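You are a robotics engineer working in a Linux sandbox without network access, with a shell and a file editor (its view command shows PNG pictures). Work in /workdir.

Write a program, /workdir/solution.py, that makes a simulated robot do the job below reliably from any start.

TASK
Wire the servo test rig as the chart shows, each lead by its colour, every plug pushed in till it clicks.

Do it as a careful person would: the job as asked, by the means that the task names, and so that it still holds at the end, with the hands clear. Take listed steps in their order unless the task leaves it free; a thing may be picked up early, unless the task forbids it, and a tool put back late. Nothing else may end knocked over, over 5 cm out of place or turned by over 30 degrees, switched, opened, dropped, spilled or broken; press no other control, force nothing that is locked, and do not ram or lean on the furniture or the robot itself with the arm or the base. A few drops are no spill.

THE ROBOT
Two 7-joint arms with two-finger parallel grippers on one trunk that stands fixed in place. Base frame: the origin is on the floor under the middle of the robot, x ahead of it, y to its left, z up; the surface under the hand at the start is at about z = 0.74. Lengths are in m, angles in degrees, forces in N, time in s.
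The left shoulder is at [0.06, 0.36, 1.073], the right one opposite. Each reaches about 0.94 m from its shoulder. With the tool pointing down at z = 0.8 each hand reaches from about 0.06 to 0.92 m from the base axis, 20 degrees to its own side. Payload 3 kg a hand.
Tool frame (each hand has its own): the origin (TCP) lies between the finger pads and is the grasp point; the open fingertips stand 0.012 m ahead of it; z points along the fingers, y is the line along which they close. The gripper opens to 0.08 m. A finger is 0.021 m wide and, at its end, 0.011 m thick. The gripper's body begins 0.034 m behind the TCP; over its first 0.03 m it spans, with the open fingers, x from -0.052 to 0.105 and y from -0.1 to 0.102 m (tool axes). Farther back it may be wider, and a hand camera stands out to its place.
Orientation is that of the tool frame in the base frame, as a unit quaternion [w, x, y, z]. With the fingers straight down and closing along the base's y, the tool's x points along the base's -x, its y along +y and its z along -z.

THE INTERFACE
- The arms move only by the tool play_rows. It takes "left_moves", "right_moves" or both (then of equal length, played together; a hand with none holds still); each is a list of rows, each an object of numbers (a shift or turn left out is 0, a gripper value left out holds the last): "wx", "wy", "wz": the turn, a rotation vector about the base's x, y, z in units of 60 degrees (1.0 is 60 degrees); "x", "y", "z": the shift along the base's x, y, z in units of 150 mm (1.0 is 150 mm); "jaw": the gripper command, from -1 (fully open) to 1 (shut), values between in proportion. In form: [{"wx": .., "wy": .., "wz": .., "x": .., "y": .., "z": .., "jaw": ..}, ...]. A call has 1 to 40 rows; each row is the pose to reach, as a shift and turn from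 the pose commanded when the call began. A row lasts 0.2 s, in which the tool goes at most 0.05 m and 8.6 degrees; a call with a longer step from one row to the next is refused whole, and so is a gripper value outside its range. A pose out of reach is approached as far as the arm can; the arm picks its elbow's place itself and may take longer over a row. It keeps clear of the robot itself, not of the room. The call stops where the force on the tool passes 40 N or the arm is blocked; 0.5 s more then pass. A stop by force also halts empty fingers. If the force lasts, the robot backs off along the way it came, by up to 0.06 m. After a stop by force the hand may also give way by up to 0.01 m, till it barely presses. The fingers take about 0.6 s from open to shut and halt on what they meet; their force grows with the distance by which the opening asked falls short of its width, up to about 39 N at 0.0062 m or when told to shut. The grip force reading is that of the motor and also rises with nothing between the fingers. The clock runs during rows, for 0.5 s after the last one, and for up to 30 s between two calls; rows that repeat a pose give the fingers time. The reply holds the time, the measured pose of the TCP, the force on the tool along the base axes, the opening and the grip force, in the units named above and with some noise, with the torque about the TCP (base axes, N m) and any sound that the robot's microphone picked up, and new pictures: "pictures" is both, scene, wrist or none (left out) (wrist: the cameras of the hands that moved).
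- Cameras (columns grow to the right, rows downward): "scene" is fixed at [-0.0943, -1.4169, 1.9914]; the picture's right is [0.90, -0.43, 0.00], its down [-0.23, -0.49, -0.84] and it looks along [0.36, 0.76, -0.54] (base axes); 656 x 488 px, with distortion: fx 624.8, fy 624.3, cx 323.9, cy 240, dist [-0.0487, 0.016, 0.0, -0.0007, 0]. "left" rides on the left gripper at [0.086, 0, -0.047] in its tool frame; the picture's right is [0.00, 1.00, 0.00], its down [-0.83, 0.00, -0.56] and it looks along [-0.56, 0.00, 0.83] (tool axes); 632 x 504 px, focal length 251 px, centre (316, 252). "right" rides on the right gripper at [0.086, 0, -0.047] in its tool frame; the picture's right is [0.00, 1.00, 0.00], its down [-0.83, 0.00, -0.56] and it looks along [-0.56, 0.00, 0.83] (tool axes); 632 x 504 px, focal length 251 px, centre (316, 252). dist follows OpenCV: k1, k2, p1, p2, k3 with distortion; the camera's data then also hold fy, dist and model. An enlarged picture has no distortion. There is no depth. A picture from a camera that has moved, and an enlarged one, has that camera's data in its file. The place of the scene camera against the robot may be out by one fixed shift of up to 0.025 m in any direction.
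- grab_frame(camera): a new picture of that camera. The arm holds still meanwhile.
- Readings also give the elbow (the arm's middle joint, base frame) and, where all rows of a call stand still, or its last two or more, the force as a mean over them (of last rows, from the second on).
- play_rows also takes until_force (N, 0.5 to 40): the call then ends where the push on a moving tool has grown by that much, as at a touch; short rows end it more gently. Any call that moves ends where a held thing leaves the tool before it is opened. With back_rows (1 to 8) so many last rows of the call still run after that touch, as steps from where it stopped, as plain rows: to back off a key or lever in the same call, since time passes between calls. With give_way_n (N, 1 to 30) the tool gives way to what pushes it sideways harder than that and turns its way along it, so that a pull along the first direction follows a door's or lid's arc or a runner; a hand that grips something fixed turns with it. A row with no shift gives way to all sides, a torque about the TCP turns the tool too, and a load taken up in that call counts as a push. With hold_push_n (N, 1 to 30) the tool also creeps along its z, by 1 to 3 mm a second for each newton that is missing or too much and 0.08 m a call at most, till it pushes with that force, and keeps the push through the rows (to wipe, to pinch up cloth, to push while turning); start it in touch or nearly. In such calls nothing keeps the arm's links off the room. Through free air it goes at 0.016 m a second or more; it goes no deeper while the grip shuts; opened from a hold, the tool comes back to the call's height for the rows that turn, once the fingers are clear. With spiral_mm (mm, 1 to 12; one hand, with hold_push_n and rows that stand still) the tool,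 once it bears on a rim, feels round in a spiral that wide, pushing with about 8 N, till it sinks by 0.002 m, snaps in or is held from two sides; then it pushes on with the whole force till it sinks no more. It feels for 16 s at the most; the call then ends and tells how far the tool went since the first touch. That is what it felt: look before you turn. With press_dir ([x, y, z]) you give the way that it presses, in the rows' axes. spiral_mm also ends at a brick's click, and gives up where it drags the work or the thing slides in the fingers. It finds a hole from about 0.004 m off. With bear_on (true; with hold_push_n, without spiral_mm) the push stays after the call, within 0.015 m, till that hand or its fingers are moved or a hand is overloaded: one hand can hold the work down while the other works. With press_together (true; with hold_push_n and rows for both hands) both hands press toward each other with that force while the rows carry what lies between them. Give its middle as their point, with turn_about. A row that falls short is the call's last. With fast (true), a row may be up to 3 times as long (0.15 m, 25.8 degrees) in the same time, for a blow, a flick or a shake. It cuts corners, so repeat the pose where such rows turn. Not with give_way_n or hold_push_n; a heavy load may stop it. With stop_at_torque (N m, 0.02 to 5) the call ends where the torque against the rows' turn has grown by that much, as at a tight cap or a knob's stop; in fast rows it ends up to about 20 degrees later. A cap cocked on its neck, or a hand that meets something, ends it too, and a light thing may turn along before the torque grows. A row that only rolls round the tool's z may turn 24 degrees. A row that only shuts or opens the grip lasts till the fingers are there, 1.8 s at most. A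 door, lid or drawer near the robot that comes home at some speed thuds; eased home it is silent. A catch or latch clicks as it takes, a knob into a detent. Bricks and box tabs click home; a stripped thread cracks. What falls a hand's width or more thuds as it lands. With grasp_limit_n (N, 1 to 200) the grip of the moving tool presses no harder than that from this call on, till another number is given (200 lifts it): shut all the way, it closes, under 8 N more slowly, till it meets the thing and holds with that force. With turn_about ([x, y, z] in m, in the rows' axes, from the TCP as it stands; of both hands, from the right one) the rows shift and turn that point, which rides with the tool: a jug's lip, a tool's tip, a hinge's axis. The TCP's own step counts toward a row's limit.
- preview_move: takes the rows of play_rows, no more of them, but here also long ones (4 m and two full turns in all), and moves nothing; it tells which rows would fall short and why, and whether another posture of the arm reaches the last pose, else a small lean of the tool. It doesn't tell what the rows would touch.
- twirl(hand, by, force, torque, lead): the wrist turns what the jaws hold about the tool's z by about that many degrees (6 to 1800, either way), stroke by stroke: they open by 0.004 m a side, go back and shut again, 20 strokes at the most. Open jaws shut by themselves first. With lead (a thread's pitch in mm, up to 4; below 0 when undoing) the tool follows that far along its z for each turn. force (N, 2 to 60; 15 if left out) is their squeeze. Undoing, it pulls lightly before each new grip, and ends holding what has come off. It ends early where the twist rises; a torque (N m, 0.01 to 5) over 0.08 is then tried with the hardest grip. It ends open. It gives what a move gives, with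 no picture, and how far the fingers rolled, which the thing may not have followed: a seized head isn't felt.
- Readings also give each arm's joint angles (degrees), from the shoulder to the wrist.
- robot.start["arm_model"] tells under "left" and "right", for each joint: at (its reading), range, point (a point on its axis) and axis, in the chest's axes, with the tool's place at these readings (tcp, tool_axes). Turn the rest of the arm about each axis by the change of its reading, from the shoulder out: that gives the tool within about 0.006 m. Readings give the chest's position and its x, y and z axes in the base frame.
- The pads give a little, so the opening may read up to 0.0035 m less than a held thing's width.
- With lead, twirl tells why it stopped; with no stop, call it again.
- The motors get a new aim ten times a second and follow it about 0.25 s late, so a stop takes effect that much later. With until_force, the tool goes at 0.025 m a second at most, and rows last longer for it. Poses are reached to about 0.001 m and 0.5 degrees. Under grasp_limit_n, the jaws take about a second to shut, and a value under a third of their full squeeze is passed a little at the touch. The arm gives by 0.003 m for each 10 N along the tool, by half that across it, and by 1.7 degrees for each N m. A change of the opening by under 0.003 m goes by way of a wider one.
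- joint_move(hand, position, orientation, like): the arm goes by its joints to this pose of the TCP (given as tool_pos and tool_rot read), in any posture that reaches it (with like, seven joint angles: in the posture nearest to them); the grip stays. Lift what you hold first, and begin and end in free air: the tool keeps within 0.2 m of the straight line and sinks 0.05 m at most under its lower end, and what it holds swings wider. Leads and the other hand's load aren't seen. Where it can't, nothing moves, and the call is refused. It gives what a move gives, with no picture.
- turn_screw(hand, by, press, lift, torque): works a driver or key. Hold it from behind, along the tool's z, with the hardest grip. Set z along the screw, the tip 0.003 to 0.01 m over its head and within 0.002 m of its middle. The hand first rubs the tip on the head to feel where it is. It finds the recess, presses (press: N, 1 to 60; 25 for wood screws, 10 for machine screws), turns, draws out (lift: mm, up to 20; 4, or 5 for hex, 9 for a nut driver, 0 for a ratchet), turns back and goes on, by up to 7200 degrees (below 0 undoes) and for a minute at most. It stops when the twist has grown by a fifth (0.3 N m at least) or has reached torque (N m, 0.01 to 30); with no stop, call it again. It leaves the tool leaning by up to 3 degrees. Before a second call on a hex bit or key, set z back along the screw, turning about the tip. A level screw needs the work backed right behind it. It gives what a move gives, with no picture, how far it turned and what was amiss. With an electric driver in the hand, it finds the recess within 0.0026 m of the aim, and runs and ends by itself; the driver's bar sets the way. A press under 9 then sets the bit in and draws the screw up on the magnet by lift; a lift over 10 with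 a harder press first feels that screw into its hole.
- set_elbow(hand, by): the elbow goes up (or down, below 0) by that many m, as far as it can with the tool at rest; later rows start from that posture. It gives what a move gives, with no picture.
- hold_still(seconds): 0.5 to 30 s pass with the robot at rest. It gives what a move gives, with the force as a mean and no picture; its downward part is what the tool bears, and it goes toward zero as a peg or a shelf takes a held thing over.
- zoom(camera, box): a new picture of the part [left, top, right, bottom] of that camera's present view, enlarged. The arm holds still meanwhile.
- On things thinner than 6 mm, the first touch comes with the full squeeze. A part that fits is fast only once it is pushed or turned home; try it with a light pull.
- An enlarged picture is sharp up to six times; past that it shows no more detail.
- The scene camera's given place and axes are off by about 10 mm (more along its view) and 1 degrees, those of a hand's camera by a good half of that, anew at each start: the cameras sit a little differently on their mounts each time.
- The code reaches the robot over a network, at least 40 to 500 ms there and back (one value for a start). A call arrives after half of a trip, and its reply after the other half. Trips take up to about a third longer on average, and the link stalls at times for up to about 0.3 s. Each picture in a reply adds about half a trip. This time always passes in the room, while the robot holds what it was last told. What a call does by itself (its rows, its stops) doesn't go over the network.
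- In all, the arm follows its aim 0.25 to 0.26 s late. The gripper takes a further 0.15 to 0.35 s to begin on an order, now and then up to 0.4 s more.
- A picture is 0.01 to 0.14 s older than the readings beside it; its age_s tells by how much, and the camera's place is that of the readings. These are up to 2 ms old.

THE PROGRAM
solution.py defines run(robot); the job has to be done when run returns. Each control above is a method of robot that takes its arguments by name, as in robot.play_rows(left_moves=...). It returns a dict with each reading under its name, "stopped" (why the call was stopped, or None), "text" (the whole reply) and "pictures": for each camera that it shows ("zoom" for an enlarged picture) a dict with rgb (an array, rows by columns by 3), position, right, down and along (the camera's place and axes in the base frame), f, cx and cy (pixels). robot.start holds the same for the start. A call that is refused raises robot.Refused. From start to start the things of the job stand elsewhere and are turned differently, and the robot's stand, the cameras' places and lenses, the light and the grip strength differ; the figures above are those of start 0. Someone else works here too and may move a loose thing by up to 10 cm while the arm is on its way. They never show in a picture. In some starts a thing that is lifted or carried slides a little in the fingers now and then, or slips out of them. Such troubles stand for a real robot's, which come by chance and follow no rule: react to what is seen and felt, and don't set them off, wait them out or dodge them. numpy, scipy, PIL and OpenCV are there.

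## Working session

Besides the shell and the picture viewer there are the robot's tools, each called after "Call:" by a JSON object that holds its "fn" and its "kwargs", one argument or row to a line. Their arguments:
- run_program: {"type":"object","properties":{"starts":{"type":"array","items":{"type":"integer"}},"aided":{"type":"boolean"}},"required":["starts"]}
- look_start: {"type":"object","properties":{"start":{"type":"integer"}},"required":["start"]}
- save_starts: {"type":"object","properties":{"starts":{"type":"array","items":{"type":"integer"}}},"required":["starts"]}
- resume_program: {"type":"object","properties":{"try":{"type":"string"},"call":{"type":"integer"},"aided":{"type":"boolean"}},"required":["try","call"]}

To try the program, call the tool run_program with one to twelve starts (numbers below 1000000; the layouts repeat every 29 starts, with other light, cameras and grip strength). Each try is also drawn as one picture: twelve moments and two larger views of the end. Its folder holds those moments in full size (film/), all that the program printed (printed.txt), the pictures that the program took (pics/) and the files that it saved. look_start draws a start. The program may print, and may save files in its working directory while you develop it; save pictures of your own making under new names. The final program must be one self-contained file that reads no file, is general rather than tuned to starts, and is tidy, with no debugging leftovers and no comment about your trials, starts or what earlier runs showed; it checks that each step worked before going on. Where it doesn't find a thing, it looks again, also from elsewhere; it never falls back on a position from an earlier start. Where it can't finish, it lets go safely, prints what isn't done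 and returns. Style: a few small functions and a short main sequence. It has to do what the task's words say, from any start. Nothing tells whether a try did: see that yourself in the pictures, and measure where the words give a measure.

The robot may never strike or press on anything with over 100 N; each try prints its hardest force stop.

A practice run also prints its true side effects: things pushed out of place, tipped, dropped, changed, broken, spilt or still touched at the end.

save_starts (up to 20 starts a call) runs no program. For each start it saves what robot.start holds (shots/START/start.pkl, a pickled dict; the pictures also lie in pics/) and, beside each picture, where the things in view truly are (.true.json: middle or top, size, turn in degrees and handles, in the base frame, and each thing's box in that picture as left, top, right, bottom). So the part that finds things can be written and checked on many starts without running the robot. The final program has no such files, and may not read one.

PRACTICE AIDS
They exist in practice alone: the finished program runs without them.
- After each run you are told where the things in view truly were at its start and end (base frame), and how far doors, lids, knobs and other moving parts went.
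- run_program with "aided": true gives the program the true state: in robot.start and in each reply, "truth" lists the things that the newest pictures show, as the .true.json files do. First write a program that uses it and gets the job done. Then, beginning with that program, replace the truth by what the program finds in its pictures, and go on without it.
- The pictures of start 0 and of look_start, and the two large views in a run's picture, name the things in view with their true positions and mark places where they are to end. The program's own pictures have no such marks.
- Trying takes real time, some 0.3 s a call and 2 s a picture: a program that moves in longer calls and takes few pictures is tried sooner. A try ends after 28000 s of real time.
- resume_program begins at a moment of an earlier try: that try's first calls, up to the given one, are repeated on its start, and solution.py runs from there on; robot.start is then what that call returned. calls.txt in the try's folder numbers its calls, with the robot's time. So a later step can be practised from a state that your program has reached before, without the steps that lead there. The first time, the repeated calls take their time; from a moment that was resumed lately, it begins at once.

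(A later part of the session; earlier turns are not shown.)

View /workdir/pics/r_037_start5804.png

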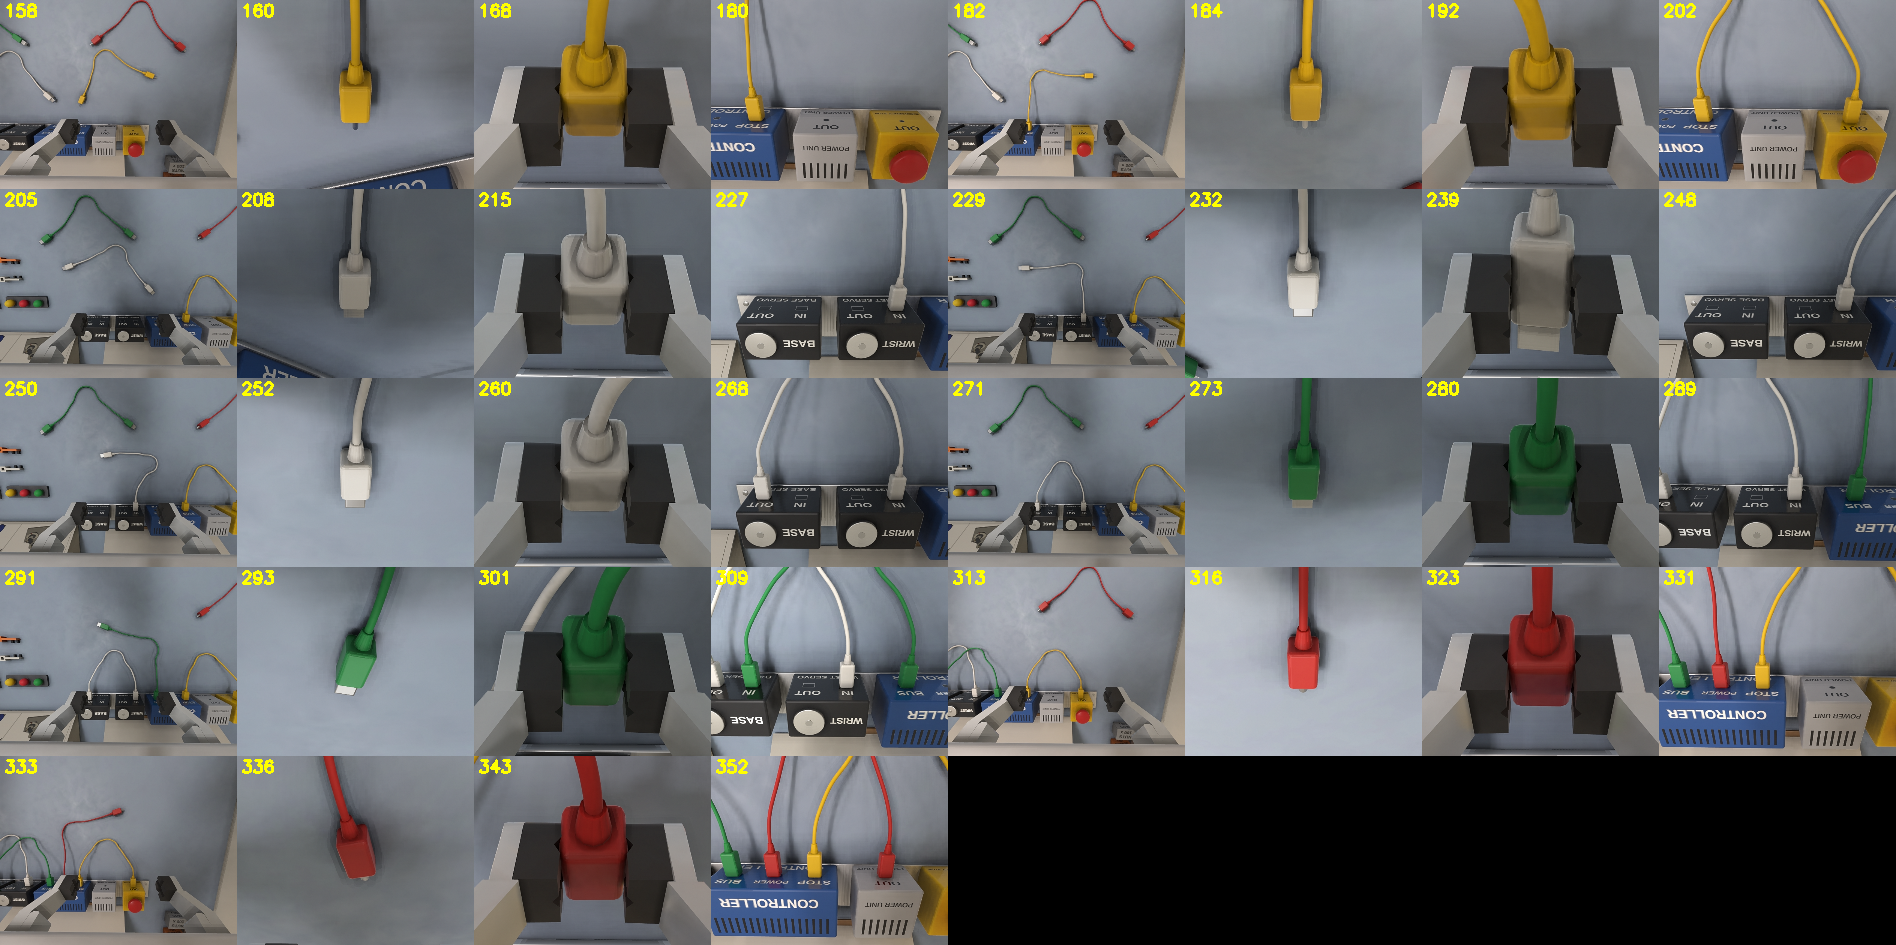

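View /workdir/pics/r_037_start5813.png

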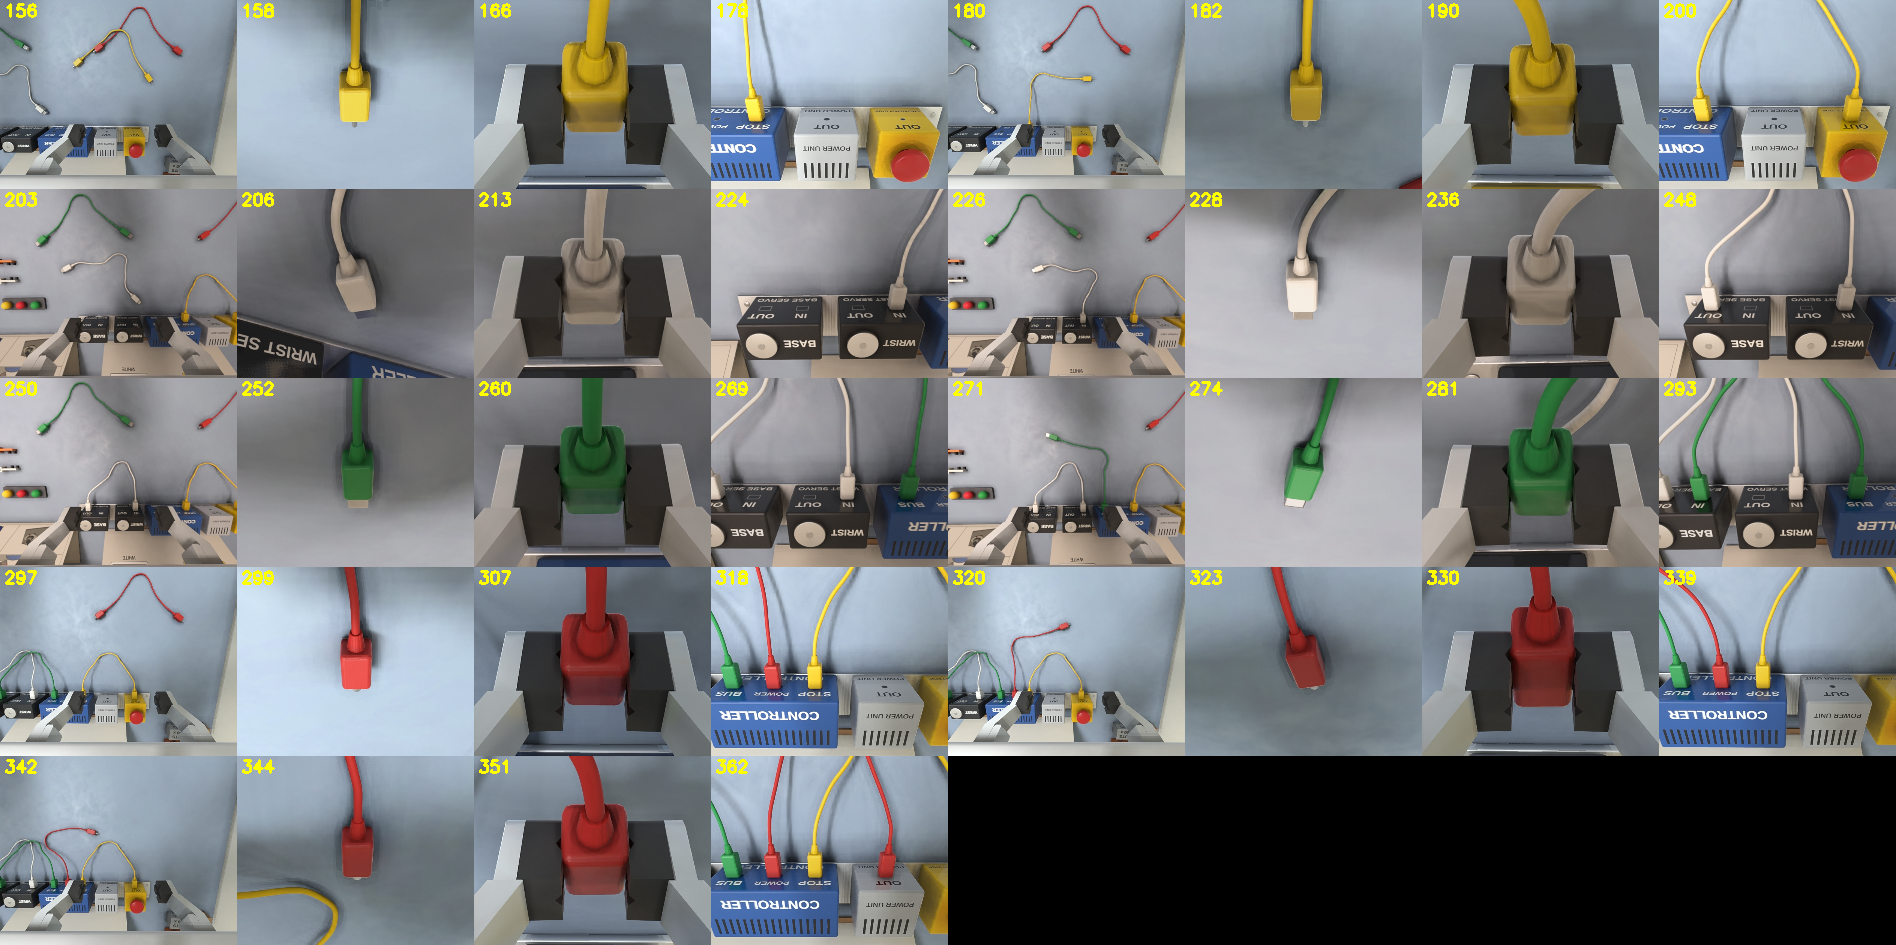

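View /workdir/pics/r_037_start5817.png

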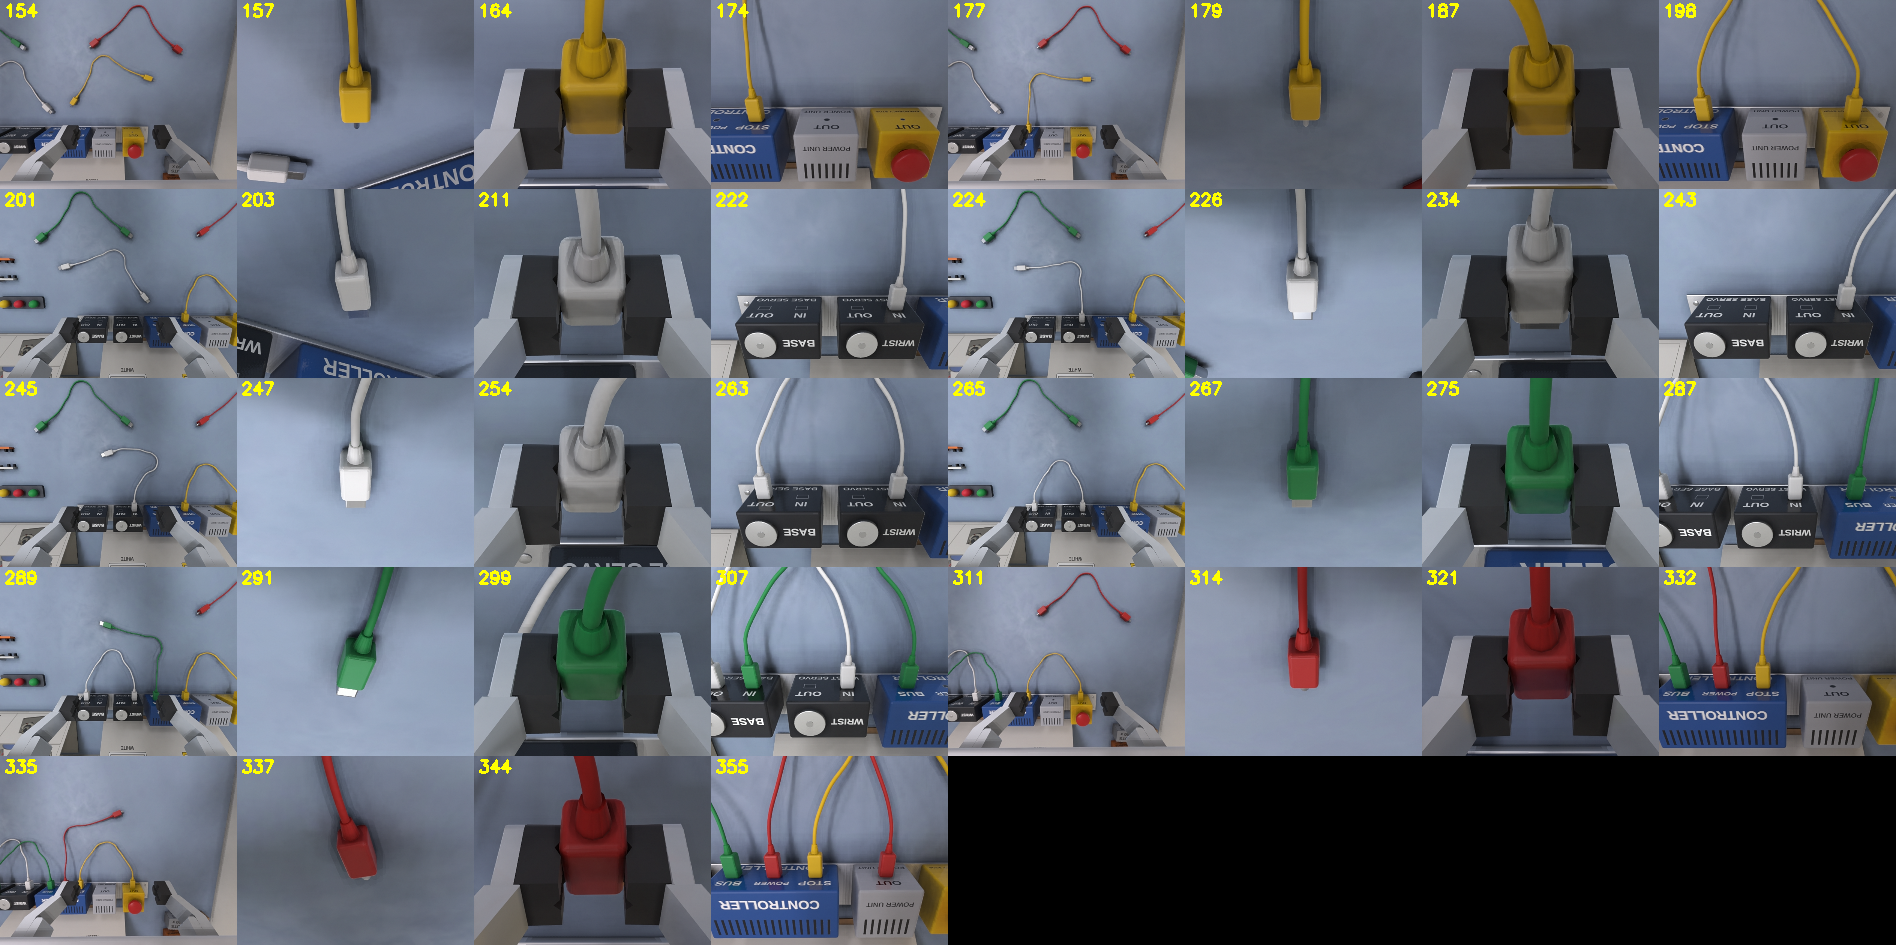

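```bash
cd /workdir && for d in runs/03[678]_start*; do cmp -s solution.py $d/solution.py || echo "differs: $d"; done; ls -d runs/03[678]_start* | wc -l; grep -nE "open\(|imwrite|pickle|truth|np\.load|import os" solution.py; python3 -m py_compile solution.py && echo ok
```

```text
30
ok
```

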